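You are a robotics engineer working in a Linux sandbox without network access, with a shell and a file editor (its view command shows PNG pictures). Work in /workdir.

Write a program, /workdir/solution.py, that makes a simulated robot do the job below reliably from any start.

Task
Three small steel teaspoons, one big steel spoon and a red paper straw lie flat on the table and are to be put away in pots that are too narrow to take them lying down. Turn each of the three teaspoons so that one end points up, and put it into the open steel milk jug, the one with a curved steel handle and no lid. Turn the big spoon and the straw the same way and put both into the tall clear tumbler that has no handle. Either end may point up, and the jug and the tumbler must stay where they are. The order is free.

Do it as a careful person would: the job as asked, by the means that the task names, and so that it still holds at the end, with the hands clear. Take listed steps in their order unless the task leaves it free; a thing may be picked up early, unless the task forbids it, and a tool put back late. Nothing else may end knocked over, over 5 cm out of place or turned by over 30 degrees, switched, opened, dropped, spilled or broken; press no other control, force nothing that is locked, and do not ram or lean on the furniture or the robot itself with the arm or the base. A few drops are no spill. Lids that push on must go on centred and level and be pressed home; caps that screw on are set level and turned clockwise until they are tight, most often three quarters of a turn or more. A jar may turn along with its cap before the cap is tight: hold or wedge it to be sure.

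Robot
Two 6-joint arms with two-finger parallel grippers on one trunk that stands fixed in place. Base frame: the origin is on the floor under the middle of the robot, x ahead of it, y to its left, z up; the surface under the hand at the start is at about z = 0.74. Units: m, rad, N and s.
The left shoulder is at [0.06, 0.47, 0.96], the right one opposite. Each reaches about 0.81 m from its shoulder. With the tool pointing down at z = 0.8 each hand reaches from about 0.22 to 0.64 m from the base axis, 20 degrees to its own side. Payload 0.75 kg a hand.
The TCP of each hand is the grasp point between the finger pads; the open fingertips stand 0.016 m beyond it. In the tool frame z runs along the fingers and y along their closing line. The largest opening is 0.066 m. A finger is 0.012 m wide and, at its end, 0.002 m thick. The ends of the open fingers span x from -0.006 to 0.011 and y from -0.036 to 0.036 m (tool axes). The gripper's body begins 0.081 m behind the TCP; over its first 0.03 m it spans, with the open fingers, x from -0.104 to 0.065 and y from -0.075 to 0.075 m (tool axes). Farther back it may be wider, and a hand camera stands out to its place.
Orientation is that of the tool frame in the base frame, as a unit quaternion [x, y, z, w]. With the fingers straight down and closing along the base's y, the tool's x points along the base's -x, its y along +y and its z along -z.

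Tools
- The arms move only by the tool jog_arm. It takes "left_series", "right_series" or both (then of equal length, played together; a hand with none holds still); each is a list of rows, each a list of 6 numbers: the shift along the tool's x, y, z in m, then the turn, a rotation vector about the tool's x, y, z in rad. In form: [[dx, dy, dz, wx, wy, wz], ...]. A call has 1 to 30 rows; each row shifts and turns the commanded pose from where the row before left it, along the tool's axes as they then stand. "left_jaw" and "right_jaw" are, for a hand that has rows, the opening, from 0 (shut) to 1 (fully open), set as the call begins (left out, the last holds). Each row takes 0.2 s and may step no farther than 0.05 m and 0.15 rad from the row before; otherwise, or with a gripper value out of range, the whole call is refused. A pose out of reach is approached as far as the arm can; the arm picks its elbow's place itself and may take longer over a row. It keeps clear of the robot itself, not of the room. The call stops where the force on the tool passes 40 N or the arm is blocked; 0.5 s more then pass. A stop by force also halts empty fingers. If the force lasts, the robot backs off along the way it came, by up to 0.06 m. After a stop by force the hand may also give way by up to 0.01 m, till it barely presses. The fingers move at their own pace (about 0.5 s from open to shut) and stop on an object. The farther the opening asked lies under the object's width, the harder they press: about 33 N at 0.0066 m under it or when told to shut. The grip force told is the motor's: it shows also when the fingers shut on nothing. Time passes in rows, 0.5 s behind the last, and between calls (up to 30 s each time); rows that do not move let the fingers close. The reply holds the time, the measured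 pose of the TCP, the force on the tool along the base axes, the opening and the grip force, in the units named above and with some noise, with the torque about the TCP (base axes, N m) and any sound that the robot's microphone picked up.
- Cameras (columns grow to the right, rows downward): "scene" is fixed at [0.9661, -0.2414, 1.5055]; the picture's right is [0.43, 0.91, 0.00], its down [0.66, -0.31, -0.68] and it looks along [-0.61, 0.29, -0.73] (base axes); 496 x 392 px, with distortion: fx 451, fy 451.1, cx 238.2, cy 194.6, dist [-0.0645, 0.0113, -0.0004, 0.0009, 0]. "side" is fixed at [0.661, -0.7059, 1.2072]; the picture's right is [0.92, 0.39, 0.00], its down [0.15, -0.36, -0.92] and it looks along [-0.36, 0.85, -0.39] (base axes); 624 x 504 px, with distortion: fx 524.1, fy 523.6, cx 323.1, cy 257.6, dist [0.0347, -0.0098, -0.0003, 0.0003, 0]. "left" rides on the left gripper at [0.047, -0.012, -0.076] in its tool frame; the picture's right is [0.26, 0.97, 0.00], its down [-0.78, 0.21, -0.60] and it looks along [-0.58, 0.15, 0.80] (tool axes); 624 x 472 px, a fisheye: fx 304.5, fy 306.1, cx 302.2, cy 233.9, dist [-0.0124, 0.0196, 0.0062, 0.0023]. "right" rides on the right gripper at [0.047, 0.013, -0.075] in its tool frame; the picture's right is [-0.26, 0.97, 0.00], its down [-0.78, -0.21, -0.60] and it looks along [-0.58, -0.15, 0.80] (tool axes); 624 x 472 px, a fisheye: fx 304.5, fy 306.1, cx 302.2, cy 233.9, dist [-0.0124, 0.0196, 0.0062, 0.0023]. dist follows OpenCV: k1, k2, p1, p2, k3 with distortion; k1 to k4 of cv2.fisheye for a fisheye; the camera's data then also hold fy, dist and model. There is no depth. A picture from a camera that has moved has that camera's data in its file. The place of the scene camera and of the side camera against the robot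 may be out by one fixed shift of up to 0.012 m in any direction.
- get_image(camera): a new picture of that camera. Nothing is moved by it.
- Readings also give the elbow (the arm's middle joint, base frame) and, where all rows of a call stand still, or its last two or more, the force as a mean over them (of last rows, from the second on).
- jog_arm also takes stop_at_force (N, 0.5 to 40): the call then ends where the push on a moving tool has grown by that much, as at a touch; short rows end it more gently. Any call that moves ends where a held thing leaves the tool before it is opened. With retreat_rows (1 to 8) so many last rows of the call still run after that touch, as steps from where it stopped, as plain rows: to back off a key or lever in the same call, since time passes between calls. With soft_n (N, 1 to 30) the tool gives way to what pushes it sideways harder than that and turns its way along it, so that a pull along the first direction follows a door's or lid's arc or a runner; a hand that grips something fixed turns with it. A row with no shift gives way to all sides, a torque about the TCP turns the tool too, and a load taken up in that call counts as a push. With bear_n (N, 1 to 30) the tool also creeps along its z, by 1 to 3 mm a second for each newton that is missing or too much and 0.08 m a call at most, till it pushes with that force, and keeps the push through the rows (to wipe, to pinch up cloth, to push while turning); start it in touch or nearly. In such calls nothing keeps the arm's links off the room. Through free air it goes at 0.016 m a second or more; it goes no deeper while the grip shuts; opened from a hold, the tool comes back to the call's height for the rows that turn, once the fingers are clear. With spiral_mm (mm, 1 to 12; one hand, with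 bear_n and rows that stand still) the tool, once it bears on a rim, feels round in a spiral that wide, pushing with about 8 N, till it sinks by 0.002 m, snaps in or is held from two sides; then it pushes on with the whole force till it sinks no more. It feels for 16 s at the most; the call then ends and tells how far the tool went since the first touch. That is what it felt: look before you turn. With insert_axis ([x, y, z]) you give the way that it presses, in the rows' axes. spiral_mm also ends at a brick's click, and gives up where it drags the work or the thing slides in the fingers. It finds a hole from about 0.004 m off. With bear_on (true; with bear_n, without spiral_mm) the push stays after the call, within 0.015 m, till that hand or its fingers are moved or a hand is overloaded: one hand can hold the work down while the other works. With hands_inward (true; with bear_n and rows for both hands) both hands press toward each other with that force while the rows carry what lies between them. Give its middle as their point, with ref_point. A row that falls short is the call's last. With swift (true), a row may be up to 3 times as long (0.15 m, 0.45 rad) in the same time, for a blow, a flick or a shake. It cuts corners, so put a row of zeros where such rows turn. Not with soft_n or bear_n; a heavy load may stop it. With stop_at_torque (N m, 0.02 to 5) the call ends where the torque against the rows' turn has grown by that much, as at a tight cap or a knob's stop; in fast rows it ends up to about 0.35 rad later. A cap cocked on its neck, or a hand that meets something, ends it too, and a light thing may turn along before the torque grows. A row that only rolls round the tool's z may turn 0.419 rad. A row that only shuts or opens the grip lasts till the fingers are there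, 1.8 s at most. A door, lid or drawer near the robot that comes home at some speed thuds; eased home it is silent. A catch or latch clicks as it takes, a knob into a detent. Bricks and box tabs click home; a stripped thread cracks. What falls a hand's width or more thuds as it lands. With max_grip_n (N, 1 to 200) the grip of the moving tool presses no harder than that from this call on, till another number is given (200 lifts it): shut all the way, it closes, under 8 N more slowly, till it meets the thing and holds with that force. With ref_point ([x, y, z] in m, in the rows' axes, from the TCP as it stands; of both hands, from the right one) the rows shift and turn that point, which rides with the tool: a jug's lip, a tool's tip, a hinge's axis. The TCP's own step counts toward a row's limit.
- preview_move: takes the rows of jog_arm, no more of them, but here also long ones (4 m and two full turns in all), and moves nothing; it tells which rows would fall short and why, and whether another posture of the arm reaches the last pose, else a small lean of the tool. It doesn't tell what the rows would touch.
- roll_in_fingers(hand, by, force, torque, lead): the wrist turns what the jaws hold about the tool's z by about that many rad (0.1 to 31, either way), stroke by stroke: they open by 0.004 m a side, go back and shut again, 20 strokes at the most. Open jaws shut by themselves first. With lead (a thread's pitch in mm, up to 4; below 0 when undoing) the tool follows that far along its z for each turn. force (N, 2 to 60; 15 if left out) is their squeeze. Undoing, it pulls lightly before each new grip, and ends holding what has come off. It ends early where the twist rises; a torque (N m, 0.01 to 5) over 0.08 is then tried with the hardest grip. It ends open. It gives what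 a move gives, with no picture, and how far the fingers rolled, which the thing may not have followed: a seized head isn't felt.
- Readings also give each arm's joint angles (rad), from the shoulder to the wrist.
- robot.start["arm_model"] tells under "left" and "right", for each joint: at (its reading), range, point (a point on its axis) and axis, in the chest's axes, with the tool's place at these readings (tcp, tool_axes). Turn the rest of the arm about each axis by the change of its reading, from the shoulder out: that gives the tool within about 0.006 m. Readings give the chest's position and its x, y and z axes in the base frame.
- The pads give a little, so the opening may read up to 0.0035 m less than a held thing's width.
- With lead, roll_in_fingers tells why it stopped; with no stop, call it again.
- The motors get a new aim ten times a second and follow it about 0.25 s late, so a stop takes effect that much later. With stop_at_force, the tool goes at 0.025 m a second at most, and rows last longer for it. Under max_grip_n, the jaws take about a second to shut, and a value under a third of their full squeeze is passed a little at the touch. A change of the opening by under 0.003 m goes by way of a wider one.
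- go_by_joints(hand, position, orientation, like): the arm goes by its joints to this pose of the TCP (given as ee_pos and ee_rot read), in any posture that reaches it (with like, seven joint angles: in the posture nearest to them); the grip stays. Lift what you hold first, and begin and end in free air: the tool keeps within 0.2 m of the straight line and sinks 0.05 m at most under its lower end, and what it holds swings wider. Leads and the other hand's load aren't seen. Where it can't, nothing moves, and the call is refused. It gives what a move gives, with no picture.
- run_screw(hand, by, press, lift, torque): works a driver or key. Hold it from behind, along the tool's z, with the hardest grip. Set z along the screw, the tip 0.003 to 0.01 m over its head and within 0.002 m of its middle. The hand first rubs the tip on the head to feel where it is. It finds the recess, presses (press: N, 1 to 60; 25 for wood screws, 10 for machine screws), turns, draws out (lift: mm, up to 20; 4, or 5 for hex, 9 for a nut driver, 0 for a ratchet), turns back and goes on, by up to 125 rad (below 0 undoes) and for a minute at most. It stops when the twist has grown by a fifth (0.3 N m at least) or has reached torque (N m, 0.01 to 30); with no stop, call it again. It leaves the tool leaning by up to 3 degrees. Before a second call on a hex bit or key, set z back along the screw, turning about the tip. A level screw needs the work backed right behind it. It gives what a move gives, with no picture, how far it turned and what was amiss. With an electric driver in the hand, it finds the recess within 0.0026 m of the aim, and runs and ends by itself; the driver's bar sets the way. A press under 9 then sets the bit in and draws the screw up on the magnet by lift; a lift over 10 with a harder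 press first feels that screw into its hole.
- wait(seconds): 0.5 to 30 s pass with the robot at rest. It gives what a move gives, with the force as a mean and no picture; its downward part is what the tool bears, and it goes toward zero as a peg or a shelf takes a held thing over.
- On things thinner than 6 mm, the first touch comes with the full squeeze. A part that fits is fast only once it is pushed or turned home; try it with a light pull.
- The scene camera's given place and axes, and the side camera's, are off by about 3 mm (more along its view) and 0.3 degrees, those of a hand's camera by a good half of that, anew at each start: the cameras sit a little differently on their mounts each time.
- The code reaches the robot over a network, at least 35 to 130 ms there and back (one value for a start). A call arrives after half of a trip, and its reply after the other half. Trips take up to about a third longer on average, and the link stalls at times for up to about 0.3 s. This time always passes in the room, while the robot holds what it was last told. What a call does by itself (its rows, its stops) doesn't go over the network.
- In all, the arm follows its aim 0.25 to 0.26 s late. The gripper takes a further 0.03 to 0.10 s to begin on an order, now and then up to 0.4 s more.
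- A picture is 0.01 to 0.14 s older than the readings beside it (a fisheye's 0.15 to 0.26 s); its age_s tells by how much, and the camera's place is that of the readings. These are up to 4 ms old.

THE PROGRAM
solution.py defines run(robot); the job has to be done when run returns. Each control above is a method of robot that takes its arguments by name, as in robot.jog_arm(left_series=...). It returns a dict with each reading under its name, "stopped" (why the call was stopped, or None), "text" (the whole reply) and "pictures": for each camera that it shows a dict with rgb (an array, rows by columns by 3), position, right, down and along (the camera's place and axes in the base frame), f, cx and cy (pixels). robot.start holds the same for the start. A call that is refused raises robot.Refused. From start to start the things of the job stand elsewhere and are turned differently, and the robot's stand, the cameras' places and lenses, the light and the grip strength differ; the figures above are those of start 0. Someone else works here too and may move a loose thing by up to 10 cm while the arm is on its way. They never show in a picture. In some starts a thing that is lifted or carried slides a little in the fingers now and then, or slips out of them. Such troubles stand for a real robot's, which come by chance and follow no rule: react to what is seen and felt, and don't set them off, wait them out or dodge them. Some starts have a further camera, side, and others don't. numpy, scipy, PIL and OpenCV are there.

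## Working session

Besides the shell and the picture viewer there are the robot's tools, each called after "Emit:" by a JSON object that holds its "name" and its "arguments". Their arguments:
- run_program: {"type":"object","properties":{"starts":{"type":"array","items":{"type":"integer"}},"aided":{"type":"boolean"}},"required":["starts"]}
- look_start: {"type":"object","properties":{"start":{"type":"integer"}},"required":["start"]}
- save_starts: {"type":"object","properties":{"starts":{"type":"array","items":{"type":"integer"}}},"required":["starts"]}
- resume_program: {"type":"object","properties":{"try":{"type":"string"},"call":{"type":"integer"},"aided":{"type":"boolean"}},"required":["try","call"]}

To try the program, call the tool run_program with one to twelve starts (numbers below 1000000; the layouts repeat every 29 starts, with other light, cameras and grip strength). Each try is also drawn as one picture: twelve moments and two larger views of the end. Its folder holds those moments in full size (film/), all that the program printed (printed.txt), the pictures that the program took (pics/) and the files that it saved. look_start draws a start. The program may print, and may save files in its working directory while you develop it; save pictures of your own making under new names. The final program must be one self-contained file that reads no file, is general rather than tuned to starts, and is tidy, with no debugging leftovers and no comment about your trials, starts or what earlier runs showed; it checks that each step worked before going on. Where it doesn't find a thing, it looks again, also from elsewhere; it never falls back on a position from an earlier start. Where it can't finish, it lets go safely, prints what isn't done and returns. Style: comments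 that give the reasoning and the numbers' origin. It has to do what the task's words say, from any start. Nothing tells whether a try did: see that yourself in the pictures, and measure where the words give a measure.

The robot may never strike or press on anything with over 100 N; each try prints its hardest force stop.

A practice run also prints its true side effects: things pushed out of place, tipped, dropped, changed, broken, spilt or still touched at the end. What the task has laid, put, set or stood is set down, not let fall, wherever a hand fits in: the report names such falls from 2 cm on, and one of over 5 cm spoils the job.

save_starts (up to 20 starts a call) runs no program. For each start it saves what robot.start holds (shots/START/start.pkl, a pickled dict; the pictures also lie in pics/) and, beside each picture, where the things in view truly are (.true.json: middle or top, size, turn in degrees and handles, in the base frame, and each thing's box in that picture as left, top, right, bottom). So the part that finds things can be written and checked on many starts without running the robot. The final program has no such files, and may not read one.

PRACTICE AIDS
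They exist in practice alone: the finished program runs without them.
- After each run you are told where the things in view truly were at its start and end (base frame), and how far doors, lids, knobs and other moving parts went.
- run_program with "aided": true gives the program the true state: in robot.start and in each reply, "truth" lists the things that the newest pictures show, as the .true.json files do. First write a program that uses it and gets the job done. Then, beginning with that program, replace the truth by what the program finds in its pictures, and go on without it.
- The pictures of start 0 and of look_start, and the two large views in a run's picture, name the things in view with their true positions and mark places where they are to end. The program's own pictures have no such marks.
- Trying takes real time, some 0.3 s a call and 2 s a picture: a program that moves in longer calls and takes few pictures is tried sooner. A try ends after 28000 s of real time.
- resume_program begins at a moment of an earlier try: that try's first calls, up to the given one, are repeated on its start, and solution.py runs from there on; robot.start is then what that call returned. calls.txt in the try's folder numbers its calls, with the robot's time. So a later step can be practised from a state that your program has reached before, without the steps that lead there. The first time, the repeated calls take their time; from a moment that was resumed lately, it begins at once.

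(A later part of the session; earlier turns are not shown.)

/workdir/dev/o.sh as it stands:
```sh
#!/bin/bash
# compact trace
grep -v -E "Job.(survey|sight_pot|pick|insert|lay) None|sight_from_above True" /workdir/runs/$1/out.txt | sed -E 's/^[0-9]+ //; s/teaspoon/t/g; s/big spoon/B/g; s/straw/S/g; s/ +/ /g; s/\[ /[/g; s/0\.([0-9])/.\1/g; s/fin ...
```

```bash
cd /workdir; for n in 59 60 61 62 63 65 66 68 70 71; do echo "== $n"; dev/o.sh 011_start$n; done 2>&1 | cut -c1-700 | head -150
```

```text
== 59

45 calibrate .877 | rim [.351 [.504 .035] 3.150] | rim [.230 [.476 -.155] -.020]
45 F [<t [.3 .138] 144 s.68> <B [.284 -.188] -1 s.63> <t [.364 -.036] 1 s.62> <S [.313 -.25 ] 12 s.59> <t [.335 .035] 183 s.58>] | P 2.5 left [-.024 .209 0. 0. ] True>
49 F [<t [.301 .138] 144 s.78> <t [.333 .036] 184 s.37>] | I-15 | H [<hold tip [-93.493 0. 3.929] pitch 13.1> .786] | rim [.266 [.504 .034] 3.150] | I-15 | P 2.4 right [-.024 .209 0. 0. ] True>
78 F [<t [.363 -.036] 360 s.68> <t [.334 .032] 181 s.40>] | I20 | H [<hold tip [-93.637 0. 31.159] pitch 12.7> .799] | rim [.324 [.503 .039] 3.070] | I20 | P 3.3 left [-.024 .105 0. 0. ] True>
107 F [<t [.336 .036] 183 s.72>] | I0 | H [<hold tip [-93.442 0. 18.614] pitch 6.2> .799] | rim [.242 [.504 .035] 3.210] | I0 | P .8 right [-.047 0. 0. 0. ] True>
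136 F [<S [.32 -.25] 192 s.62>]
141 Job.pick SETBACK the fingers missed the S | P .7 right [-.047 0. 0. 0. ] True>
147 F [<S [.348 -.316] 189 s.58>] | Job.sight_from_above False | P .6 right [-.059 0. 0. 0. ] True>
150 F [<S [.348 -.315] 190 s.64>] | I5 | H [<hold tip [-159.989 0. 1.736] pitch .7> .826] | rim [.185 [.471 -.152] -.040] | I5 | stand .989 | P 2.1 right [-.017 .105 0. 0. ] True>
182 F [<B [.285 -.189] 358 s.64>] | I5 | H [<hold tip [-115.809 0. 16.141] pitch 3.3> .823] | rim [.204 [.475 -.152] .060] | I5 | stand .972
253 calibrate .903 | rim [.238 [.503 .034] 3.230] | rim [.186 [.473 -.156] .030]
253 F [] | 152
== 60

45 calibrate .824 | rim [.363 [.586 .132] 3.200] | rim [.198 [.579 -.008] -.080]
45 F [<t [.313 .322] 264 s.79> <t [.403 .041] 176 s.69> <t [.358 .141] 337 s.64> <B [.313 -.052] 168 s.58> <S [.335 -.235] 35 s.53>] | P 2.1 left [-.024 .209 0. 0. ] True>
49 F [<t [.312 .324] 264 s.66>] | I-60 | H [<hold tip [-9.86 0. 34.114] pitch 14.9> .711] | rim [.213 [.59 .134] 3.230] | I-60 | P 4.6 left [-.024 0. 0. 0. ] True>
78 F [<t [.403 .041] 176 s.64>]
83 Job.pick SETBACK the fingers missed the t | P 4.6 left [-.024 0. 0. 0. ] True>
89 F [<t [.329 .075] 172 s.59>] | Job.sight_from_above False | P 2.3 left [-.024 .209 0. 0. ] True>
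92 F [<t [.33 .075] 171 s.63> <t [.359 .141] 335 s.38> <t [.337 -.05 ] 163 s.27>] | I-60 | H [<hold tip [-93.608 0. 31.515] pitch 12.8> .744] | rim [.204 [.589 .133] 3.120] | I-60 | P 2.2 left [-.024 .209 0. 0. ] True>
121 F [<t [.355 .14 ] 337 s.78>] | I-60 | H [<hold tip [-89.179 0. 32.884] pitch 14.2> .749] | rim [.214 [.586 .132] 3.200] | I-60 | P .8 right [-.059 0. 0. 0. ] True>
150 F [<S [.337 -.234] 34 s.51>] | I60 | H [<hold tip [-159.998 0. 11.234] pitch .3> .820] | rim [.140 [.578 -.006] .050] | I60 | stand .979 | P 1.2 right [-.032 .209 0. 0. ] True>
183 F [<B [.31 -.049] 168 s.69> <B [.194 .004] 323 s.25>] | I65 | H [<hold tip [-129.452 0. 26.513] pitch 5.3> .729] | rim [.088 [.577 -.01 ] -.070] | I65 | stand .971
256 calibrate .941 | rim [.235 [.586 .131] 3.060] | rim [.171 [.581 -.009] -.080]
256 F [] | 150
== 61

45 calibrate .859 | rim [.355 [.56 .128] .050] | rim [.249 [.52 -.15] .000]
45 F [<B [.349 -.082] 0 s.68> <S [.317 -.223] 118 s.64> <t [.367 .009] 1 s.61> <t [.313 .145] 40 s.60> <t [.289 .295] 150 s.53>] | P 2.0 left [-.024 .209 0. 0. ] True>
49 F [<t [.367 .009] 1 s.61> <t [.341 -.078] 360 s.30>] | I-65 | H [<hold tip [-98.13 0. 32.172] pitch 11.1> .777] | rim [.417 [.561 .13 ] .100] | I-65 | P 2.1 left [-.024 .209 0. 0. ] True>
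77 F [<t [.311 .144] 40 s.50>] | I-65 | H [<hold tip [-10.405 0. 3.563] pitch 1.1> .767] | rim [.286 [.561 .129] .020] | I-65 | P 4.4 left [-.001 0. 3.142 0. ] False>
106 F [<t [.287 .297] 150 s.51>] | plan_laying <t [.33 .28] 68 s.00> | P 2.0 left [-.024 .314 0. 0. ] True>
122 F [<t [.327 .276] 68 s.47>] | I-65 | H [<hold tip [-86.361 0. 5.922] pitch 23.3> .801] | rim [.269 [.562 .13 ] .090] | I-65 | P .5 right [.059 0. 3.142 0. ] True>
151 F [<S [.317 -.222] 118 s.57>] | I5 | H [<hold tip [-155.904 0. 13.873] pitch 2.0> .833] | rim [.231 [.524 -.152] -.020] | I5 | stand .987 | P 1.2 right [-.025 .209 0. 0. ] True>
184 F [<B [.351 -.081] 360 s.70>] | I0 | H [<hold tip [-108.031 0. 31.696] pitch 1.9> .827] | rim [.186 [.523 -.152] -.010] | I0 | stand .757
255 calibrate .929 | rim [.238 [.56 .127] -.040] | rim [.179 [.52 -.151] .040]
255 F [] | 145
== 62

45 calibrate .855 | rim [.339 [.514 .027] 3.180] | rim [.220 [.564 -.193] -.010]
45 F [<t [.35 .157] 95 s.70> <t [.364 .048] 360 s.69> <t [.365 -.014] 357 s.65> <S [.357 -.287] 136 s.62> <B [.32 -.129] 167 s.60>] | P 2.0 left [-.024 .209 0. 0. ] True>
49 F [<t [.349 .156] 95 s.72> <t [.364 .051] 362 s.40>] | I-15 | H [<hold tip [-89.47 0. 33.681] pitch 13.5> .776] | rim [.239 [.514 .029] 3.120] | I-15 | P 2.1 left [-.024 .314 0. 0. ] True>
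78 F [<t [.363 .046] 360 s.79> <t [.37 -.011] 360 s.34>] | I-15 | H [<hold tip [-84.433 0. 44.809] pitch 2.3> .811] | rim [.238 [.514 .029] 3.140] | I-15 | P 2.2 left [-.024 .314 0. 0. ] True>
106 F [<t [.363 -.015] 357 s.80> <t [.313 -.129] 170 s.27>] | I-15 | H [<hold tip [-81.422 0. 47.324] pitch 22.3> .811] | rim [.208 [.513 .03 ] 3.250] | I-15 | P .5 right [-.059 0. 0. 0. ] True>
135 F [<S [.355 -.286] 136 s.54>] | I0 | H [<hold tip [-155.963 0. 13.578] pitch 1.2> .787] | rim [.129 [.567 -.199] .010] | I0 | stand .938 | P .8 right [-.032 .209 0. 0. ] True>
167 F [<B [.317 -.127] 167 s.67>] | I-5 | H [<hold tip [-125.582 0. 21.913] pitch 4.7> .766] | rim [.165 [.567 -.198] -.100] | I-5 | stand .860
239 calibrate .903 | rim [.257 [.513 .026] 3.190] | rim [.180 [.565 -.195] .080]
239 F [] | 149
== 63

45 calibrate .877 | rim [.316 [.539 .036] 3.110] | rim [.194 [.5 -.067] .040]
45 F [<S [.288 -.228] 24 s.61> <B [.272 -.087] 205 s.57> <t [.237 .194] 322 s.54> <t [.256 .1 ] 361 s.44> <t [.297 .016] 168 s.37>] | P 4.6 left [.015 -.175 0. 0. ] False>
49 F [<t [.237 .194] 323 s.45> <t [.257 .1 ] 361 s.28>] | plan_laying <t [.33 .21] 45 s.00> | P 2.0 left [-.024 .209 0. 0. ] True>
65 F [<t [.331 .208] 44 s.57>] | I-70 | H [<hold tip [-96.429 0. 3.262] pitch 1.3> .787] | rim [.274 [.539 .037] 3.010] | I-70 | P 4.5 left [.015 0. 0. 0. ] False>
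93 F [<t [.259 .101] 1 s.52>] | plan_laying <t [.33 .14] 225 s.00> | P 2.0 left [-.024 .314 0. 0. ] True>
109 F [<t [.326 .144] 221 s.46> <t [.298 .018] 170 s.38>] | I-70 | H [<hold tip [-96.703 0. 38.775] pitch 14.8> .848] | rim [.215 [.54 .036] 3.070] | I-70 | P 2.8 left [-.024 .209 0. 0. ] True>
140 F [<t [.298 .016] 169 s.64> <t [.306 -.067] 33 s.25>] | I-70 | H [<hold tip [-96.724 0. 28.741] pitch 9.3> .763] | rim [.195 [.539 .037] 2.970] | I-70 | P .7 right [.059 0. 3.142 0. ] True>
170 F [<S [.281 -.232] 204 s.51>] | I15 | H [<hold tip [-151.904 0. 15.973] pitch 2.0> .843] | rim [.308 [.5 -.071] -.010] | I15 | stand .986 | P .9 right [-.032 .209 0. 0. ] True>
202 F [<B [.27 -.088] 206 s.52> <B [.341 -.056] 218 s.25>] | I10 | H [<hold tip [-122.354 0. 31.938] pitch 9.3> .817] | rim [.239 [.5 -.07] .050] | I10 | stand .921
274 calibrate .919 | rim [.223 [.539 .037] 3.170] | rim [.115 [.5 -.069] -.040]
274 F [] | 157
== 65

45 calibrate .801 | rim [.295 [.521 0. ] 1.620] | rim [.203 [.593 -.133] .070]
45 F [<t [.336 .172] 30 s.65> <t [.386 .077] 170 s.62> <S [.475 -.259] 7 s.61> <B [.308 -.139] 10 s.49> <t [.324 -.028] 307 s.42>] | P 2.0 left [-.024 .209 0. 0. ] True>
49 F [<t [.336 .173] 30 s.73> <t [.385 .079] 168 s.33>] | I-20 | H [<hold tip [-92.212 0. 3.637] pitch 11.2> .774] | rim [.178 [.519 .001] 1.580] | I-20 | P 3.9 left [-.024 .105 0. 0. ] True>
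78 F [<t [.386 .077] 170 s.74>] | I-20 | H [<hold tip [-95.779 0. 18.257] pitch 3.9> .786] | rim [.165 [.523 .003] 1.600] | I-20 | P 2.1 left [-.024 .314 0. 0. ] True>
106 F [<t [.323 -.027] 308 s.65>] | I-20 | H [<hold tip [-89.826 0. 41.167] pitch 17.1> .800] | rim [.139 [.522 .004] 1.620] | I-20 | P .5 right [-.059 0. 0. 0. ] True>
136 F [<S [.475 -.26 ] 187 s.63>] | I5 | H [<hold tip [-153.998 0. 11.74 ] pitch .3> .785] | rim [.254 [.594 -.136] .170] | I5 | stand .948 | P 1.2 right [-.032 .105 0. 0. ] True>
168 F [<B [.308 -.14 ] 10 s.54>] | I5 | H [<hold tip [-121.907 0. 16.096] pitch 2.2> .701] | rim [.185 [.593 -.135] -.030] | I5 | stand .911
239 calibrate .902 | rim [.230 [.52 0. ] 1.640] | rim [.144 [.591 -.133] .040]
239 F [] | 141
== 66

45 calibrate .800 | rim [.328 [.516 .133] 3.140] | rim [.216 [.595 .024] .030]
45 F [<t [.345 .363] 43 s.70> <t [.357 .144] 11 s.66> <B [.366 -.01 ] 181 s.66> <t [.375 .062] 0 s.62> <S [.419 -.19 ] 122 s.56>] | P 2.0 left [-.024 .209 0. 0. ] True>
49 F [<t [.344 .362] 42 s.72>] | I-70 | H [<hold tip [-9.192 0. 37.76 ] pitch 16.4> .781] | rim [.277 [.517 .131] 3.120] | I-70 | P 2.1 left [-.024 .314 0. 0. ] True>
77 F [<t [.356 .144] 10 s.75>] | I-70 | H [<hold tip [-9.784 0. 42.932] pitch 19.0> .775] | rim [.221 [.517 .13 ] 3.080] | I-70 | P 2.3 left [-.024 .209 0. 0. ] True>
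105 F [<t [.375 .062] 0 s.76> <t [.352 -.012] 187 s.27>] | I-70 | H [<hold tip [-92.532 0. 28.38 ] pitch 1.1> .780] | rim [.179 [.518 .131] 3.120] | I-70 | P 1.0 right [.059 0. 3.142 0. ] True>
134 F [<S [.423 -.195] 122 s.47>] | I60 | H [<hold tip [-157.851 0. 16.474] pitch 2.5> .812] | rim [.227 [.595 .024] .030] | I60 | stand .981 | P 3.1 right [-.032 0. 0. 0. ] True>
167 F [<B [.364 -.01 ] 181 s.66>] | I55 | H [<hold tip [-125.957 0. 6.692] pitch -1.5> .771] | rim [.138 [.594 .024] -.010] | I55 | stand .781
239 calibrate .926 | rim [.278 [.515 .132] 3.150] | rim [.124 [.594 .023] -.080]
239 F [] | 151
== 68

45 calibrate .844 | rim [.272 [.503 -.019] 3.150] | rim [.139 [.66 -.056] -.120]
45 F [<t [.399 .079] 12 s.68> <t [.388 .22 ] 97 s.66> <B [.343 -.111] 163 s.59> <S [.476 -.304] 93 s.57> <t [.37 -.021] 351 s.57>] | P 2.0 left [-.024 .209 0. 0. ] True>
49 F [<t [.399 .078] 12 s.72> <t [.365 -.021] 350 s.36>] | I-75 | H [<hold tip [-92.616 0. 27.078] pitch 9.8> .775] | rim [.242 [.504 -.017] 3.110] | I-75 | P 2.1 left [-.024 .314 0. 0. ] True>
77 F [<t [.389 .22 ] 97 s.70>] | I-75 | H [<hold tip [-91.9 0. 4.26] pitch 16.8> .800] | rim [.225 [.504 -.016] 3.200] | I-75 | P 2.2 left [-.024 .314 0. 0. ] True>
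105 F [<t [.369 -.022] 351 s.74>] | I-75 | H [<hold tip [-89.379 0. 41.109] pitch 18.0> .782] | rim [.190 [.504 -.016] 3.230] | I-75 | P 1.1 right [.059 0. 3.142 0. ] True>
135 F [<S [.48 -.301] 95 s.49>] | I55 | H [<hold tip [-163.826 0. 15.647] pitch 2.6> .785] | rim [.204 [.658 -.055] -.130] | I55 | stand .985 | P 1.4 right [-.032 .209 0. 0. ] True>
168 F [<B [.341 -.11 ] 162 s.67>] | I55 | H [<hold tip [-13.415 0. 31.478] pitch 8.9> .721] | rim [.156 [.658 -.054] -.190] | I55 | stand .905
241 calibrate .921 | rim [.190 [.501 -.019] 3.180] | rim [.120 [.662 -.058] -.050]
241 F [] | 135
== 70

45 calibrate .813 | rim [.336 [.508 .095] 4.540] | rim [.164 [.57 -.03] -.120]
45 F [<t [.236 .224] 244 s.71> <S [.37 -.271] 57 s.64> <B [.341 -.123] 194 s.64> <t [.313 .102] 360 s.63> <t [.292 -.013] 4 s.56>] | P 2.9 left [-.024 .314 0. 0. ] True>
49 F [<t [.235 .224] 244 s.38>] | I-75 | H [<hold tip [-89.814 0. 39.359] pitch 17.2> .787] | rim [.358 [.509 .094] 4.520] | I-75 | P 4.6 left [.015 .175 3.142 0. ] False>
78 F [<t [.313 .102] 1 s.56>] | plan_laying <t [.36 .14] 247 s.00> | P 2.0 left [-.024 .314 0. 0. ] True>
95 F [<t [.359 .14 ] 247 s.62>] | I-75 | H [<hold tip [-87.234 0. 41.254] pitch 18.5> .788] | rim [.319 [.508 .094] 4.480] | I-75 | P 3.8 left [-.024 .105 0. 0. ] True>
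123 F [<t [.29 -.012] 6 s.83>] | I-70 | H [<hold tip [-95.326 0. 21.031] pitch 6.8> .740] | rim [.292 [.508 .093] 4.530] | I-70 | P .7 right [-.059 0. 0. 0. ] True>
152 F [<S [.372 -.269] 57 s.51>] | I65 | H [<hold tip [-157.85 0. 17.368] pitch 2.5> .823] | rim [.200 [.569 -.029] -.240] | I65 | stand .982 | P 1.0 right [-.032 .209 0. 0. ] True>
185 F [<B [.341 -.122] 194 s.49>] | I65 | H [<hold tip [-132.286 0. 33.725] pitch 9.2> .777] | rim [.110 [.57 -.03] -.140] | I65 | stand .903
258 calibrate .897 | rim [.269 [.507 .094] 4.450] | rim [.138 [.572 -.03 ] .080]
258 F [] | 153
== 71

45 calibrate .844 | rim [.276 [.516 .113] 6.060] | rim [.266 [.5 -.058] .140]
45 F [<S [.334 -.271] 83 s.68> <t [.386 .018] 96 s.59> <t [.269 .132] 282 s.55> <B [.32 -.114] 184 s.53> <t [.361 .304] 119 s.53>] | P 4.6 left [-.001 .175 3.142 0. ] False>
49 F [<t [.387 .019] 97 s.47> <t [.349 -.106] 182 s.26>]
56 Job.pick SETBACK the left arm stopped: stopped in row 8 (left hand): the held thing left the tool
101 calibrate .853 | rim [.298 [.516 .112] 6.140] | rim [.178 [.501 -.061] .100]
101 F [<S [.333 -.277] 84 s.63> <t [.391 .004] 94 s.61> <t [.269 .131] 282 s.55> <B [.32 -.115] 183 s.55> <t [.361 .303] 119 s.50>] | P 4.7 left [.007 .175 3.142 0. ] False>
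105 F [<t [.392 .006] 93 s.52> <t [.347 -.109] 184 s.24>] | plan_laying <t [.33 .14] 270 s.00> | P 2.0 left [-.024 .209 0. 0. ] True>
121 F [<t [.336 .144] 274 s.52> <t [.276 .135] 287 s.25>] | I-5 | H [<hold tip [-94.378 0. 27.693] pitch 1.5> .847] | rim [.199 [.517 .114] 6.030] | I-5 | P 3.6 left [-.024 .105 0. 0. ] True>
149 F [<t [.269 .134] 282 s.50>] | I-5 | H [<hold tip [-93.33 0. 19.659] pitch 6.8> .779] | rim [.173 [.516 .113] 6.050] | I-5 | P 2.2 left [-.024 .209 0. 0. ] True>
178 F [<t [.362 .302] 120 s.49>] | I-5 | H [<hold tip [-93.567 0. 31.099] pitch 12.9> .787] | rim [.216 [.517 .114] 6.030] | I-5 | P .5 right [.059 0. 3.142 0. ] True>
208 F [<S [.333 -.278] 83 s.62>] | I70 | H [<hold tip [-159.96 0. 13.745] pitch 1.3> .825] | rim [.224 [.494 -.056] -.010] | I70 | stand .987 | P .9 right [-.032 .209 0. 0. ] True>
241 F [<B [.323 -.114] 183 s.54>] | I75 | H [<hold tip [-134.48 0. 32.115] pitch 8.6> .760] | rim [.187 [.494 -.057] .150] | I75 | stand .934
314 calibrate .925 | rim [.254 [.514 .113] 6.080] | rim [.168 [.499 -.058] -.030]
314 F [] | 221
```

Emit:
{"name": "run_program", "arguments": {"starts": [64,72,73,74,75,76,77,78,79,80,81,82], "aided": true}}

```text
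start 64: the program ran to its end; ended at 572 s after 296 calls; force stops 0; side effects: none; picture: runs/012_start64/film.png
truly, at the start (base frame, m): teaspoon middle [0.37, 0.01, 0.747], turned 0.0 degrees; steel milk jug middle [0.568, 0.064, 0.795], turned -2.0 degrees; teaspoon middle [0.385, 0.107, 0.747], turned -15.0 degrees; teaspoon middle [0.404, 0.324, 0.747], turned -95.0 degrees; dessert spoon middle [0.413, -0.083, 0.749], turned 4.0 degrees; tall tumbler middle [0.614, -0.053, 0.798], turned 136.0 degrees; paper straw middle [0.374, -0.209, 0.743], turned -152.0 degrees; frother switch middle [0.525, -0.36, 0.769], slid to 0.0 (shut 0.0, open 0.008); battery milk frother middle [0.525, -0.349, 0.753], turned -90.0 degrees
truly, at the end (base frame, m): teaspoon middle [0.561, 0.065, 0.809], turned 130.0 degrees; steel milk jug middle [0.568, 0.064, 0.795], turned -2.0 degrees; teaspoon middle [0.563, 0.057, 0.811], turned 120.0 degrees; teaspoon middle [0.562, 0.052, 0.812], turned 106.0 degrees; dessert spoon middle [0.623, -0.035, 0.832], turned -119.0 degrees; tall tumbler middle [0.614, -0.053, 0.798], turned 136.0 degrees; paper straw middle [0.633, -0.039, 0.838], turned 8.0 degrees; frother switch middle [0.525, -0.36, 0.769], slid to 0.0 (shut 0.0, open 0.008); battery milk frother middle [0.525, -0.349, 0.753], turned -90.0 degrees; frother whisk middle [0.525, -0.48, 0.753], turned to -0.0 degrees (shut 0.0, open 360.0)
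truly, parts that move: frother switch slides from 0 (shut) to 8 (open) mm: 0 at the start, 0 to 0 on the way, 0 at the end; frother whisk turns from 0 (shut) to 360 (open) degrees: -0 at the start, -0 to -0 on the way, -0 at the end; moka pot lid turns from 0 (shut) to 112 (open) degrees: -0 at the start, -0 to -0 on the way, -0 at the end
the right arm stopped: stopped in row 8 (right hand): the held thing left the tool; the commanded pose is now the measured one
All five things are put away.

start 72: the program ran to its end; ended at 478 s after 239 calls; force stops 0; side effects: none; picture: runs/012_start72/film.png
truly, at the start (base frame, m): teaspoon middle [0.37, 0.01, 0.747], turned 0.0 degrees; steel milk jug middle [0.558, 0.086, 0.795], turned -40.0 degrees; teaspoon middle [0.359, 0.115, 0.747], turned 23.0 degrees; teaspoon middle [0.474, 0.272, 0.747], turned 91.0 degrees; dessert spoon middle [0.324, -0.09, 0.749], turned 21.0 degrees; tall tumbler middle [0.552, -0.152, 0.798], turned -171.0 degrees; paper straw middle [0.373, -0.276, 0.743], turned -133.0 degrees
truly, at the end (base frame, m): teaspoon middle [0.548, 0.092, 0.809], turned 179.0 degrees; steel milk jug middle [0.558, 0.086, 0.795], turned -40.0 degrees; teaspoon middle [0.558, 0.099, 0.811], turned -172.0 degrees; dessert spoon middle [0.572, -0.15, 0.832], turned 179.0 degrees; tall tumbler middle [0.552, -0.152, 0.798], turned -171.0 degrees; paper straw middle [0.558, -0.177, 0.84], turned -47.0 degrees; frother switch middle [0.525, -0.36, 0.769], slid to 0.0 (shut 0.0, open 0.008); battery milk frother middle [0.525, -0.349, 0.753], turned -90.0 degrees; frother whisk middle [0.525, -0.48, 0.753], turned to -0.0 degrees (shut 0.0, open 360.0)
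truly, parts that move: frother switch slides from 0 (shut) to 8 (open) mm: 0 at the start, 0 to 0 on the way, 0 at the end; frother whisk turns from 0 (shut) to 360 (open) degrees: -0 at the start, -0 to -0 on the way, -0 at the end; moka pot lid turns from 0 (shut) to 112 (open) degrees: -0 at the start, -0 to -0 on the way, -0 at the end; hot plate dial turns from -170 (shut) to 0 (open) degrees: -170 at the start, -170 to -170 on the way, -170 at the end
All five things are put away.

start 73: the program ran to its end; ended at 480 s after 242 calls; force stops 0; side effects: none; picture: runs/012_start73/film.png
truly, at the start (base frame, m): teaspoon middle [0.396, 0.1, 0.747], turned -19.0 degrees; steel milk jug middle [0.587, 0.19, 0.796], turned 51.0 degrees; teaspoon middle [0.4, 0.226, 0.747], turned -157.0 degrees; teaspoon middle [0.394, 0.348, 0.747], turned -137.0 degrees; dessert spoon middle [0.317, -0.016, 0.749], turned -173.0 degrees; tall tumbler middle [0.545, -0.013, 0.798], turned 154.0 degrees; paper straw middle [0.288, -0.145, 0.743], turned -13.0 degrees; frother switch middle [0.525, -0.31, 0.769], slid to 0.0 (shut 0.0, open 0.008); battery milk frother middle [0.525, -0.299, 0.753], turned -90.0 degrees; espresso cup middle [0.68, -0.17, 0.768], turned -120.0 degrees
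truly, at the end (base frame, m): teaspoon middle [0.577, 0.162, 0.811], turned 113.0 degrees; steel milk jug middle [0.587, 0.19, 0.796], turned 51.0 degrees; teaspoon middle [0.583, 0.162, 0.812], turned 127.0 degrees; teaspoon middle [0.58, 0.176, 0.808], turned 108.0 degrees; dessert spoon middle [0.565, -0.012, 0.832], turned -175.0 degrees; tall tumbler middle [0.545, -0.013, 0.798], turned 154.0 degrees; paper straw middle [0.548, 0.009, 0.837], turned 102.0 degrees; frother switch middle [0.525, -0.31, 0.769], slid to 0.0 (shut 0.0, open 0.008); frother whisk middle [0.525, -0.43, 0.753], turned to -0.0 degrees (shut 0.0, open 360.0); battery milk frother middle [0.525, -0.299, 0.753], turned -90.0 degrees
truly, parts that move: frother switch slides from 0 (shut) to 8 (open) mm: 0 at the start, 0 to 0 on the way, 0 at the end; frother whisk turns from 0 (shut) to 360 (open) degrees: -0 at the start, -0 to -0 on the way, -0 at the end; moka pot lid turns from 0 (shut) to 112 (open) degrees: -0 at the start, -0 to -0 on the way, -0 at the end; hot plate dial turns from -170 (shut) to 0 (open) degrees: -170 at the start, -170 to -170 on the way, -170 at the end
All five things are put away.

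start 74: the program ran to its end; ended at 498 s after 269 calls; force stops 0; side effects: none; picture: runs/012_start74/film.png
truly, at the start (base frame, m): teaspoon middle [0.349, -0.045, 0.747], turned -2.0 degrees; steel milk jug middle [0.561, 0.083, 0.796], turned 102.0 degrees; teaspoon middle [0.311, 0.065, 0.747], turned 1.0 degrees; teaspoon middle [0.248, 0.211, 0.747], turned -72.0 degrees; dessert spoon middle [0.325, -0.134, 0.749], turned -161.0 degrees; tall tumbler middle [0.56, -0.108, 0.798], turned -123.0 degrees; paper straw middle [0.356, -0.266, 0.743], turned 164.0 degrees; coffee funnel basket middle [0.692, 0.254, 0.8], turned -33.0 degrees
truly, at the end (base frame, m): teaspoon middle [0.575, 0.052, 0.811], turned 112.0 degrees; steel milk jug middle [0.562, 0.082, 0.796], turned 103.0 degrees; teaspoon middle [0.565, 0.051, 0.809], turned 114.0 degrees; teaspoon middle [0.572, 0.046, 0.811], turned 97.0 degrees; dessert spoon middle [0.581, -0.107, 0.832], turned 179.0 degrees; tall tumbler middle [0.56, -0.108, 0.798], turned -123.0 degrees; paper straw middle [0.57, -0.132, 0.841], turned 146.0 degrees; frother switch middle [0.475, -0.41, 0.769], slid to 0.0 (shut 0.0, open 0.008); battery milk frother middle [0.475, -0.399, 0.753], turned -90.0 degrees; frother whisk middle [0.475, -0.53, 0.753], turned to -0.0 degrees (shut 0.0, open 360.0); jar lid middle [0.681, 0.358, 0.863], turned 8.0 degrees
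truly, parts that move: frother switch slides from 0 (shut) to 8 (open) mm: 0 at the start, 0 to 0 on the way, 0 at the end; frother whisk turns from 0 (shut) to 360 (open) degrees: -0 at the start, -0 to -0 on the way, -0 at the end; moka pot lid turns from 0 (shut) to 112 (open) degrees: -0 at the start, -0 to -0 on the way, -0 at the end; hot plate dial turns from -170 (shut) to 0 (open) degrees: -170 at the start, -170 to -170 on the way, -170 at the end
the fingers missed the teaspoon
All five things are put away.

start 75: the program ran to its end; ended at 475 s after 251 calls; force stops 0; side effects: none; picture: runs/012_start75/film.png
truly, at the start (base frame, m): teaspoon middle [0.32, -0.04, 0.747], turned 0.0 degrees; steel milk jug middle [0.478, 0.03, 0.795], turned 0.0 degrees; teaspoon middle [0.31, 0.05, 0.747], turned 0.0 degrees; teaspoon middle [0.303, 0.107, 0.747], turned 2.0 degrees; dessert spoon middle [0.287, -0.095, 0.749], turned 1.0 degrees; tall tumbler middle [0.562, -0.131, 0.798], turned 133.0 degrees; paper straw middle [0.377, -0.221, 0.743], turned -21.0 degrees; frother switch middle [0.475, -0.41, 0.769], slid to 0.0 (shut 0.0, open 0.008); battery milk frother middle [0.475, -0.399, 0.753], turned -90.0 degrees; espresso cup middle [0.63, -0.27, 0.768], turned -120.0 degrees
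truly, at the end (base frame, m): teaspoon middle [0.462, 0.018, 0.811], turned 100.0 degrees; steel milk jug middle [0.478, 0.03, 0.795], turned 0.0 degrees; teaspoon middle [0.464, 0.027, 0.809], turned 100.0 degrees; teaspoon middle [0.461, 0.014, 0.811], turned 96.0 degrees; dessert spoon middle [0.581, -0.122, 0.831], turned -156.0 degrees; tall tumbler middle [0.562, -0.131, 0.798], turned 133.0 degrees; paper straw middle [0.588, -0.127, 0.839], turned -27.0 degrees; frother switch middle [0.475, -0.41, 0.769], slid to 0.0 (shut 0.0, open 0.008); battery milk frother middle [0.475, -0.399, 0.753], turned -90.0 degrees; frother whisk middle [0.475, -0.53, 0.753], turned to -0.0 degrees (shut 0.0, open 360.0); jar lid middle [0.681, 0.358, 0.863], turned 8.0 degrees
truly, parts that move: frother switch slides from 0 (shut) to 8 (open) mm: 0 at the start, 0 to 0 on the way, 0 at the end; frother whisk turns from 0 (shut) to 360 (open) degrees: -0 at the start, -0 to -0 on the way, -0 at the end; moka pot lid turns from 0 (shut) to 112 (open) degrees: -0 at the start, -0 to -0 on the way, -0 at the end
the fingers missed the teaspoon
All five things are put away.

start 76: the program ran to its end; ended at 520 s after 257 calls; force stops 0; side effects: none; picture: runs/012_start76/film.png
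truly, at the start (base frame, m): teaspoon middle [0.387, -0.077, 0.747], turned -154.0 degrees; steel milk jug middle [0.517, 0.074, 0.795], turned 68.0 degrees; teaspoon middle [0.324, 0.053, 0.747], turned 141.0 degrees; teaspoon middle [0.285, 0.166, 0.747], turned -4.0 degrees; dessert spoon middle [0.37, -0.219, 0.749], turned -133.0 degrees; tall tumbler middle [0.601, -0.123, 0.798], turned 81.0 degrees; paper straw middle [0.266, -0.287, 0.743], turned 94.0 degrees; frother switch middle [0.525, -0.41, 0.769], slid to 0.0 (shut 0.0, open 0.008); battery milk frother middle [0.525, -0.399, 0.753], turned -90.0 degrees; espresso cup middle [0.68, -0.27, 0.768], turned -120.0 degrees
truly, at the end (base frame, m): teaspoon middle [0.52, 0.07, 0.811], turned -105.0 degrees; steel milk jug middle [0.517, 0.074, 0.795], turned 68.0 degrees; teaspoon middle [0.522, 0.058, 0.81], turned -158.0 degrees; teaspoon middle [0.51, 0.056, 0.805], turned 173.0 degrees; dessert spoon middle [0.617, -0.11, 0.832], turned -138.0 degrees; tall tumbler middle [0.601, -0.123, 0.798], turned 81.0 degrees; paper straw middle [0.607, -0.1, 0.837], turned -82.0 degrees; frother switch middle [0.525, -0.41, 0.769], slid to 0.0 (shut 0.0, open 0.008); battery milk frother middle [0.525, -0.399, 0.753], turned -90.0 degrees; frother whisk middle [0.525, -0.53, 0.753], turned to -0.0 degrees (shut 0.0, open 360.0)
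truly, parts that move: frother switch slides from 0 (shut) to 8 (open) mm: 0 at the start, 0 to 0 on the way, 0 at the end; frother whisk turns from 0 (shut) to 360 (open) degrees: -0 at the start, -0 to -0 on the way, -0 at the end; moka pot lid turns from 0 (shut) to 112 (open) degrees: -0 at the start, -0 to -0 on the way, -0 at the end
All five things are put away.

start 77: the program ran to its end; ended at 647 s after 329 calls; force stops 0; side effects: none; picture: runs/012_start77/film.png
truly, at the start (base frame, m): teaspoon middle [0.461, -0.119, 0.747], turned -9.0 degrees; steel milk jug middle [0.578, -0.02, 0.795], turned 0.0 degrees; teaspoon middle [0.439, -0.003, 0.747], turned 123.0 degrees; teaspoon middle [0.421, 0.227, 0.747], turned 90.0 degrees; dessert spoon middle [0.453, -0.199, 0.749], turned -12.0 degrees; tall tumbler middle [0.63, -0.132, 0.798], turned 177.0 degrees; paper straw middle [0.315, -0.315, 0.743], turned 99.0 degrees
truly, at the end (base frame, m): teaspoon middle [0.572, -0.007, 0.812], turned -127.0 degrees; steel milk jug middle [0.578, -0.02, 0.795], turned 0.0 degrees; teaspoon middle [0.558, -0.008, 0.809], turned -108.0 degrees; teaspoon middle [0.564, -0.011, 0.806], turned 153.0 degrees; dessert spoon middle [0.641, -0.114, 0.832], turned -125.0 degrees; tall tumbler middle [0.63, -0.132, 0.798], turned 177.0 degrees; paper straw middle [0.652, -0.125, 0.837], turned 172.0 degrees; battery milk frother middle [0.575, -0.449, 0.753], turned -90.0 degrees
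truly, parts that move: frother switch slides from 0 (shut) to 8 (open) mm: 0 at the start, 0 to 0 on the way, 0 at the end; frother whisk turns from 0 (shut) to 360 (open) degrees: -0 at the start, -0 to -0 on the way, -0 at the end; moka pot lid turns from 0 (shut) to 112 (open) degrees: -0 at the start, -0 to -0 on the way, -0 at the end
the fingers missed the teaspoon
the teaspoon isn't where it was
the fingers missed the straw
All five things are put away.

start 78: the program ran to its end; ended at 749 s after 354 calls; force stops 0; side effects: none; picture: runs/012_start78/film.png
truly, at the start (base frame, m): teaspoon middle [0.354, -0.007, 0.747], turned 155.0 degrees; steel milk jug middle [0.57, 0.082, 0.795], turned 89.0 degrees; teaspoon middle [0.352, 0.083, 0.747], turned 169.0 degrees; teaspoon middle [0.328, 0.183, 0.747], turned 151.0 degrees; dessert spoon middle [0.332, -0.117, 0.749], turned 12.0 degrees; tall tumbler middle [0.656, -0.05, 0.798], turned -19.0 degrees; paper straw middle [0.32, -0.262, 0.743], turned -35.0 degrees
truly, at the end (base frame, m): teaspoon middle [0.573, 0.067, 0.807], turned -168.0 degrees; steel milk jug middle [0.57, 0.082, 0.795], turned 89.0 degrees; teaspoon middle [0.579, 0.055, 0.81], turned 117.0 degrees; teaspoon middle [0.576, 0.046, 0.811], turned 100.0 degrees; dessert spoon middle [0.666, -0.032, 0.832], turned -125.0 degrees; tall tumbler middle [0.656, -0.05, 0.798], turned -19.0 degrees; paper straw middle [0.676, -0.034, 0.84], turned 77.0 degrees; frother switch middle [0.525, -0.36, 0.769], slid to 0.0 (shut 0.0, open 0.008); battery milk frother middle [0.525, -0.349, 0.753], turned -90.0 degrees; frother whisk middle [0.525, -0.48, 0.753], turned to -0.0 degrees (shut 0.0, open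 360.0)
truly, parts that move: frother switch slides from 0 (shut) to 8 (open) mm: 0 at the start, 0 to 0 on the way, 0 at the end; frother whisk turns from 0 (shut) to 360 (open) degrees: -0 at the start, -0 to -0 on the way, -0 at the end; moka pot lid turns from 0 (shut) to 112 (open) degrees: -0 at the start, -0 to -0 on the way, -0 at the end
the left arm stopped: stopped in row 8 (left hand): the held thing left the tool; the commanded pose is now the measured one
the right arm stopped: stopped in row 9 (right hand): the held thing left the tool; the commanded pose is now the measured one
All five things are put away.

start 79: the program ran to its end; ended at 624 s after 326 calls; force stops 0; side effects: none; picture: runs/012_start79/film.png
truly, at the start (base frame, m): teaspoon middle [0.299, 0.063, 0.747], turned -15.0 degrees; steel milk jug middle [0.549, 0.116, 0.796], turned -105.0 degrees; teaspoon middle [0.334, 0.187, 0.747], turned 54.0 degrees; teaspoon middle [0.324, 0.312, 0.747], turned 10.0 degrees; dessert spoon middle [0.284, -0.008, 0.749], turned -4.0 degrees; tall tumbler middle [0.522, -0.028, 0.798], turned 172.0 degrees; paper straw middle [0.389, -0.209, 0.743], turned -113.0 degrees; frother switch middle [0.475, -0.31, 0.769], slid to 0.0 (shut 0.0, open 0.008); battery milk frother middle [0.475, -0.299, 0.753], turned -90.0 degrees; espresso cup middle [0.63, -0.17, 0.768], turned -120.0 degrees; jar lid middle [0.681, 0.458, 0.863], turned 8.0 degrees; coffee funnel basket middle [0.692, 0.354, 0.8], turned -33.0 degrees
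truly, at the end (base frame, m): teaspoon middle [0.557, 0.136, 0.807], turned 109.0 degrees; steel milk jug middle [0.549, 0.116, 0.796], turned -105.0 degrees; teaspoon middle [0.555, 0.121, 0.811], turned 100.0 degrees; teaspoon middle [0.56, 0.12, 0.812], turned 119.0 degrees; dessert spoon middle [0.525, -0.008, 0.832], turned -98.0 degrees; tall tumbler middle [0.522, -0.028, 0.798], turned 172.0 degrees; paper straw middle [0.535, -0.001, 0.845], turned 64.0 degrees; frother switch middle [0.475, -0.31, 0.769], slid to 0.0 (shut 0.0, open 0.008); frother whisk middle [0.475, -0.43, 0.753], turned to -0.0 degrees (shut 0.0, open 360.0); battery milk frother middle [0.475, -0.299, 0.753], turned -90.0 degrees; jar lid middle [0.681, 0.458, 0.863], turned 8.0 degrees
truly, parts that move: frother switch slides from 0 (shut) to 8 (open) mm: 0 at the start, 0 to 0 on the way, 0 at the end; frother whisk turns from 0 (shut) to 360 (open) degrees: -0 at the start, -0 to -0 on the way, -0 at the end; moka pot lid turns from 0 (shut) to 112 (open) degrees: -0 at the start, -0 to -0 on the way, -0 at the end; hot plate dial turns from -170 (shut) to 0 (open) degrees: -170 at the start, -170 to -170 on the way, -170 at the end
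the fingers missed the teaspoon
the right arm stopped: stopped in row 1 (right hand): the held thing left the tool; the commanded pose is now the measured one
All five things are put away.

start 80: the program ran to its end; ended at 495 s after 256 calls; force stops 0; side effects: none; picture: runs/012_start80/film.png
truly, at the start (base frame, m): teaspoon middle [0.401, 0.028, 0.747], turned 176.0 degrees; steel milk jug middle [0.576, 0.04, 0.795], turned -22.0 degrees; teaspoon middle [0.407, 0.125, 0.747], turned 162.0 degrees; teaspoon middle [0.421, 0.257, 0.747], turned -102.0 degrees; dessert spoon middle [0.347, -0.109, 0.749], turned -15.0 degrees; tall tumbler middle [0.508, -0.105, 0.798], turned 102.0 degrees; paper straw middle [0.314, -0.269, 0.743], turned 121.0 degrees; frother switch middle [0.525, -0.36, 0.769], slid to 0.0 (shut 0.0, open 0.008); battery milk frother middle [0.525, -0.349, 0.753], turned -90.0 degrees; espresso cup middle [0.68, -0.22, 0.768], turned -120.0 degrees; frother whisk middle [0.525, -0.48, 0.753], turned to -0.0 degrees (shut 0.0, open 360.0)
truly, at the end (base frame, m): teaspoon middle [0.564, 0.036, 0.809], turned 168.0 degrees; steel milk jug middle [0.576, 0.04, 0.795], turned -22.0 degrees; teaspoon middle [0.563, 0.052, 0.808], turned 146.0 degrees; teaspoon middle [0.572, 0.043, 0.81], turned 162.0 degrees; dessert spoon middle [0.528, -0.108, 0.831], turned 170.0 degrees; tall tumbler middle [0.508, -0.105, 0.798], turned 102.0 degrees; paper straw middle [0.527, -0.093, 0.837], turned -127.0 degrees; frother switch middle [0.525, -0.36, 0.769], slid to 0.0 (shut 0.0, open 0.008); battery milk frother middle [0.525, -0.349, 0.753], turned -90.0 degrees; frother whisk middle [0.525, -0.48, 0.753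], turned to -0.0 degrees (shut 0.0, open 360.0)
truly, parts that move: frother switch slides from 0 (shut) to 8 (open) mm: 0 at the start, 0 to 0 on the way, 0 at the end; frother whisk turns from 0 (shut) to 360 (open) degrees: -0 at the start, -0 to -0 on the way, -0 at the end; moka pot lid turns from 0 (shut) to 112 (open) degrees: -0 at the start, -0 to -0 on the way, -0 at the end
All five things are put away.

start 81: the program ran to its end; ended at 490 s after 254 calls; force stops 0; side effects: none; picture: runs/012_start81/film.png
truly, at the start (base frame, m): teaspoon middle [0.32, 0.01, 0.747], turned 0.0 degrees; steel milk jug middle [0.478, 0.08, 0.795], turned 0.0 degrees; teaspoon middle [0.31, 0.1, 0.747], turned 0.0 degrees; teaspoon middle [0.265, 0.269, 0.747], turned -13.0 degrees; dessert spoon middle [0.307, -0.046, 0.749], turned 1.0 degrees; tall tumbler middle [0.441, -0.125, 0.798], turned 168.0 degrees; paper straw middle [0.307, -0.234, 0.743], turned 169.0 degrees; frother switch middle [0.475, -0.36, 0.769], slid to 0.0 (shut 0.0, open 0.008); battery milk frother middle [0.475, -0.349, 0.753], turned -90.0 degrees; espresso cup middle [0.63, -0.22, 0.768], turned -120.0 degrees
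truly, at the end (base frame, m): teaspoon middle [0.456, 0.075, 0.808], turned 96.0 degrees; steel milk jug middle [0.478, 0.08, 0.795], turned 0.0 degrees; teaspoon middle [0.46, 0.07, 0.809], turned 125.0 degrees; teaspoon middle [0.461, 0.064, 0.811], turned 95.0 degrees; dessert spoon middle [0.461, -0.119, 0.832], turned -167.0 degrees; tall tumbler middle [0.441, -0.125, 0.798], turned 168.0 degrees; paper straw middle [0.457, -0.141, 0.837], turned 112.0 degrees; frother switch middle [0.475, -0.36, 0.769], slid to 0.0 (shut 0.0, open 0.008); battery milk frother middle [0.475, -0.349, 0.753], turned -90.0 degrees; frother whisk middle [0.475, -0.48, 0.753], turned to -0.0 degrees (shut 0.0, open 360.0); jar lid middle [0.681, 0.408, 0.863], turned 8.0 degrees
truly, parts that move: frother switch slides from 0 (shut) to 8 (open) mm: 0 at the start, 0 to 0 on the way, 0 at the end; frother whisk turns from 0 (shut) to 360 (open) degrees: -0 at the start, -0 to -0 on the way, -0 at the end; moka pot lid turns from 0 (shut) to 112 (open) degrees: -0 at the start, -0 to -0 on the way, -0 at the end; hot plate dial turns from -170 (shut) to 0 (open) degrees: -170 at the start, -170 to -170 on the way, -170 at the end
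the fingers missed the teaspoon
All five things are put away.

start 82: the program ran to its end; ended at 450 s after 239 calls; force stops 0; side effects: none; picture: runs/012_start82/film.png
truly, at the start (base frame, m): teaspoon middle [0.32, -0.04, 0.747], turned 0.0 degrees; steel milk jug middle [0.486, 0.047, 0.795], turned -169.0 degrees; teaspoon middle [0.307, 0.04, 0.747], turned 36.0 degrees; teaspoon middle [0.332, 0.235, 0.747], turned -55.0 degrees; dessert spoon middle [0.293, -0.142, 0.749], turned -32.0 degrees; tall tumbler middle [0.545, -0.083, 0.798], turned -121.0 degrees; paper straw middle [0.459, -0.248, 0.743], turned 3.0 degrees; frother switch middle [0.475, -0.41, 0.769], slid to 0.0 (shut 0.0, open 0.008); battery milk frother middle [0.475, -0.399, 0.753], turned -90.0 degrees; jar lid middle [0.681, 0.358, 0.863], turned 8.0 degrees; coffee funnel basket middle [0.692, 0.254, 0.8], turned -33.0 degrees
truly, at the end (base frame, m): steel milk jug middle [0.486, 0.047, 0.795], turned -169.0 degrees; teaspoon middle [0.501, 0.053, 0.807], turned 96.0 degrees; teaspoon middle [0.504, 0.036, 0.811], turned 109.0 degrees; dessert spoon middle [0.549, -0.063, 0.832], turned -110.0 degrees; tall tumbler middle [0.545, -0.083, 0.798], turned -121.0 degrees; paper straw middle [0.568, -0.082, 0.837], turned 162.0 degrees; frother switch middle [0.475, -0.41, 0.769], slid to 0.0 (shut 0.0, open 0.008); battery milk frother middle [0.475, -0.399, 0.753], turned -90.0 degrees; frother whisk middle [0.475, -0.53, 0.753], turned to -0.0 degrees (shut 0.0, open 360.0); jar lid middle [0.681, 0.358, 0.863], turned 8.0 degrees
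truly, parts that move: frother switch slides from 0 (shut) to 8 (open) mm: 0 at the start, 0 to 0 on the way, 0 at the end; frother whisk turns from 0 (shut) to 360 (open) degrees: -0 at the start, -0 to -0 on the way, -0 at the end; moka pot lid turns from 0 (shut) to 112 (open) degrees: -0 at the start, -0 to -0 on the way, -0 at the end; hot plate dial turns from -170 (shut) to 0 (open) degrees: -170 at the start, -170 to -170 on the way, -170 at the end
All five things are put away.
```

```bash
cd /workdir; python3 - <<'E'
import re,glob
J=[];T=[];S=[];ST=[];SJ=[];cal=[];H=[]
for f in sorted(glob.glob('runs/01[012]_*/out.txt')):
    L=open(f).read().splitlines()
    for i,l in enumerate(L):
        if 'fit_rim' in l and i+1<len(L) and 'sight_pot' in L[i+1]:
            m=re.search(r'fit_rim \[([-\d.]+) \[.*\] ([-\d.]+)\]',l); 
            hold=[x for x in L[i-3:i] if 'sight_hold' in x]
            tip=float(re.search(r'tip \[\s*([-\d.]+)',hold[-1]).group(1)) if hold else 0
            (T if tip<-105 else J).append((float(m.group(1)),f[5:-8]))
        if 'sight_standing' in l: S.append((float(l.split()[-1]),f[5:-8]))
        if 'calibrate' in l and 'SETBACK' not in l:
            cal.append((float(l.split()[-1]),f[5:-8]))
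        if 'sight_hold' in l and 'SETBACK' not in l: H.append((float(l.split()[-1].rstrip(']')),f[5:-8]))
for n,v in (('jug',J),('tumbler',T),('stand',S),('cal',cal),('hold',H)): print(n,len(v),sorted(v)[:8])
E
for n in 74 75 77 79 81; do echo "== $n"; dev/o.sh 012_start$n | grep -A3 -B1 SETBACK | cut -c1-260; done
```

```text
jug 86 [(0.128, '012_start72'), (0.134, '010_start0'), (0.139, '011_start65'), (0.14, '012_start72'), (0.155, '012_start77'), (0.162, '010_start11'), (0.164, '010_start26'), (0.165, '011_start65')]
tumbler 55 [(0.085, '010_start9'), (0.088, '011_start60'), (0.096, '012_start77'), (0.103, '012_start64'), (0.108, '012_start77'), (0.11, '011_start70'), (0.116, '012_start79'), (0.119, '010_start11')]
stand 55 [(0.732, '010_start5'), (0.757, '011_start61'), (0.781, '011_start66'), (0.821, '012_start78'), (0.847, '010_start11'), (0.855, '012_start74'), (0.858, '010_start27'), (0.859, '012_start77')]
cal 77 [(0.759, '012_start64'), (0.797, '010_start0'), (0.8, '011_start66'), (0.801, '011_start65'), (0.802, '012_start82'), (0.808, '010_start0'), (0.81, '010_start0'), (0.813, '011_start70')]
hold 141 [(0.677, '010_start5'), (0.701, '011_start65'), (0.711, '011_start60'), (0.716, '010_start5'), (0.72, '012_start78'), (0.721, '011_start68'), (0.721, '012_start75'), (0.722, '012_start80')]
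== 74
121 F [<t [.313 .067] 1 s.79>]
126 Job.pick SETBACK the fingers missed the t | P 2.1 left [-.024 .209 0. 0. ] True>
132 F [<t [.326 .149] 352 s.64>] | Job.sight_from_above False | P 2.1 left [-.024 .209 0. 0. ] True>
135 F [<t [.325 .151] 353 s.76>] | I-65 | H [<hold tip [-95.829 0. 3.585] pitch 12.1> .809] | rim [.241 [.57 .07] 4.950] | I-65 | P .5 right [-.059 0. 0. 0. ] True>
164 F [<S [.356 -.262] 164 s.58>] | I10 | H [<hold tip [-157.884 0. 16.266] pitch 2.2> .815] | rim [.228 [.563 -.103] -.010] | I10 | stand .985 | P .9 right [-.032 .209 0. 0. ] True>
== 75
105 F [<t [.307 .047] 1 s.78>]
110 Job.pick SETBACK the fingers missed the t | P 2.2 left [-.024 .209 0. 0. ] True>
116 F [<t [.333 .111] 6 s.68>] | Job.sight_from_above False | P 2.0 left [-.024 .209 0. 0. ] True>
119 F [<t [.334 .113] 6 s.71>] | I-80 | H [<hold tip [-91.652 0. 32.071] pitch 12.8> .803] | rim [.209 [.458 .027] 3.200] | I-80 | P .5 right [-.059 0. 0. 0. ] True>
148 F [<S [.374 -.223] 159 s.54>] | I5 | H [<hold tip [-153.898 0. 13.7 ] pitch 2.1> .800] | rim [.135 [.563 -.134] -.110] | I5 | stand .982 | P 1.9 right [-.017 .105 0. 0. ] True>
== 77
78 F [<t [.439 -.002] 124 s.67>]
83 Job.pick SETBACK the fingers missed the t | P 5.9 left [-.01 .349 3.142 0. ] False>
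89 F [<t [.374 .039] 126 s.31> <t [.39 .048] 111 s.24>]
89 Job.sight_from_above SETBACK the t isn't where it was
131 calibrate .869 | rim [.233 [.562 -.018] 3.180] | rim [.158 [.628 -.129] -.010]
131 F [<B [.454 -.197] 348 s.69> <t [.422 .228] 90 s.63> <t [.374 .041] 125 s.60> <S [.315 -.312] 99 s.59>] | P 3.0 left [-.024 .209 0. 0. ] True>
135 F [<t [.423 .228] 91 s.68>] | I-15 | H [<hold tip [-86.32 0. 26.525] pitch 11.2> .780] | rim [.176 [.559 -.016] 3.120] | I-15 | P 3.5 right [-.024 .314 0. 0. ] True>
--
194 F [<S [.315 -.318] 100 s.57>]
200 Job.pick SETBACK the fingers missed the S | P 5.7 right [-.071 .524 0. 0. ] False>
206 F [<S [.315 -.315] 100 s.62>] | P 6.9 right [-.071 .349 0. .14 ] False> | plan_laying <S [.39 -.35] 112 s.00> | P .6 right [-.059 0. 0. 0. ] True>
223 F [<S [.384 -.344] 113 s.57>] | I55 | H [<hold tip [-155.367 0. 24.94 ] pitch 5.2> .781] | rim [.108 [.626 -.126] -.070] | I55 | stand .977 | P .9 right [-.032 .209 0. 0. ] True>
256 F [<B [.454 -.198] 348 s.67>] | I55 | H [<hold tip [-126.316 0. 33.703] pitch 9.3> .755] | rim [.096 [.629 -.126] -.020] | I55 | stand .859
== 79
77 F [<t [.331 .188] 54 s.60>]
82 Job.pick SETBACK the fingers missed the t | P 2.0 left [-.024 .314 0. 0. ] True>
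88 F [<t [.353 .242] 59 s.57>] | Job.sight_from_above False | P 2.0 left [-.024 .314 0. 0. ] True>
91 F [<t [.353 .244] 59 s.58>] | I-65 | H [<hold tip [-94.462 0. 44.817] pitch 19.2> .763] | rim [.172 [.552 .136] 1.190] | I-65 | P 2.7 left [-.024 .105 0. 0. ] True>
119 F [<t [.296 .063] 346 s.71> <t [.256 -.007] 356 s.26>] | I-65 | H [<hold tip [-91.473 0. 21.503] pitch 6.1> .748] | rim [.204 [.551 .135] 1.310] | I-65 | P .6 right [-.059 0. 0. 0. ] True>
--
180 F [<B [.286 -.008] 357 s.58>] | I70
188 Job.insert SETBACK the right arm stopped: stopped in row 1 (right hand): the held thing left the tool
233 calibrate .907 | rim [.279 [.552 .135] 1.330] | rim [.159 [.522 -.024] -.070]
233 F [<B [.265 -.004] 362 s.41>] | P 3.3 right [.009 0. 0. 0. ] False>
237 F [<B [.269 -.006] 2 s.48>] | plan_laying <B [.36 -.105] 338 s.00> | P .8 right [-.032 .209 0. 0. ] True>
== 81
49 F [<t [.262 .27 ] 348 s.64>]
54 Job.pick SETBACK the fingers missed the t | P 4.4 left [-.001 -.175 0. 0. ] False>
60 F [<t [.306 .204] 350 s.43>] | Job.sight_from_above False | P 2.3 left [-.024 .209 0. 0. ] True>
63 F [<t [.303 .203] 349 s.63>] | I-80 | H [<hold tip [-95.843 0. 31.165] pitch 12.0> .765] | rim [.281 [.459 .079] 3.080] | I-80 | P 2.1 left [-.024 .209 0. 0. ] True>
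91 F [<t [.308 .1 ] 1 s.65>] | I-80 | H [<hold tip [-95.109 0. 33.918] pitch 14.0> .798] | rim [.174 [.456 .077] 3.070] | I-80 | P 2.7 left [-.024 .314 0. 0. ] True>
```

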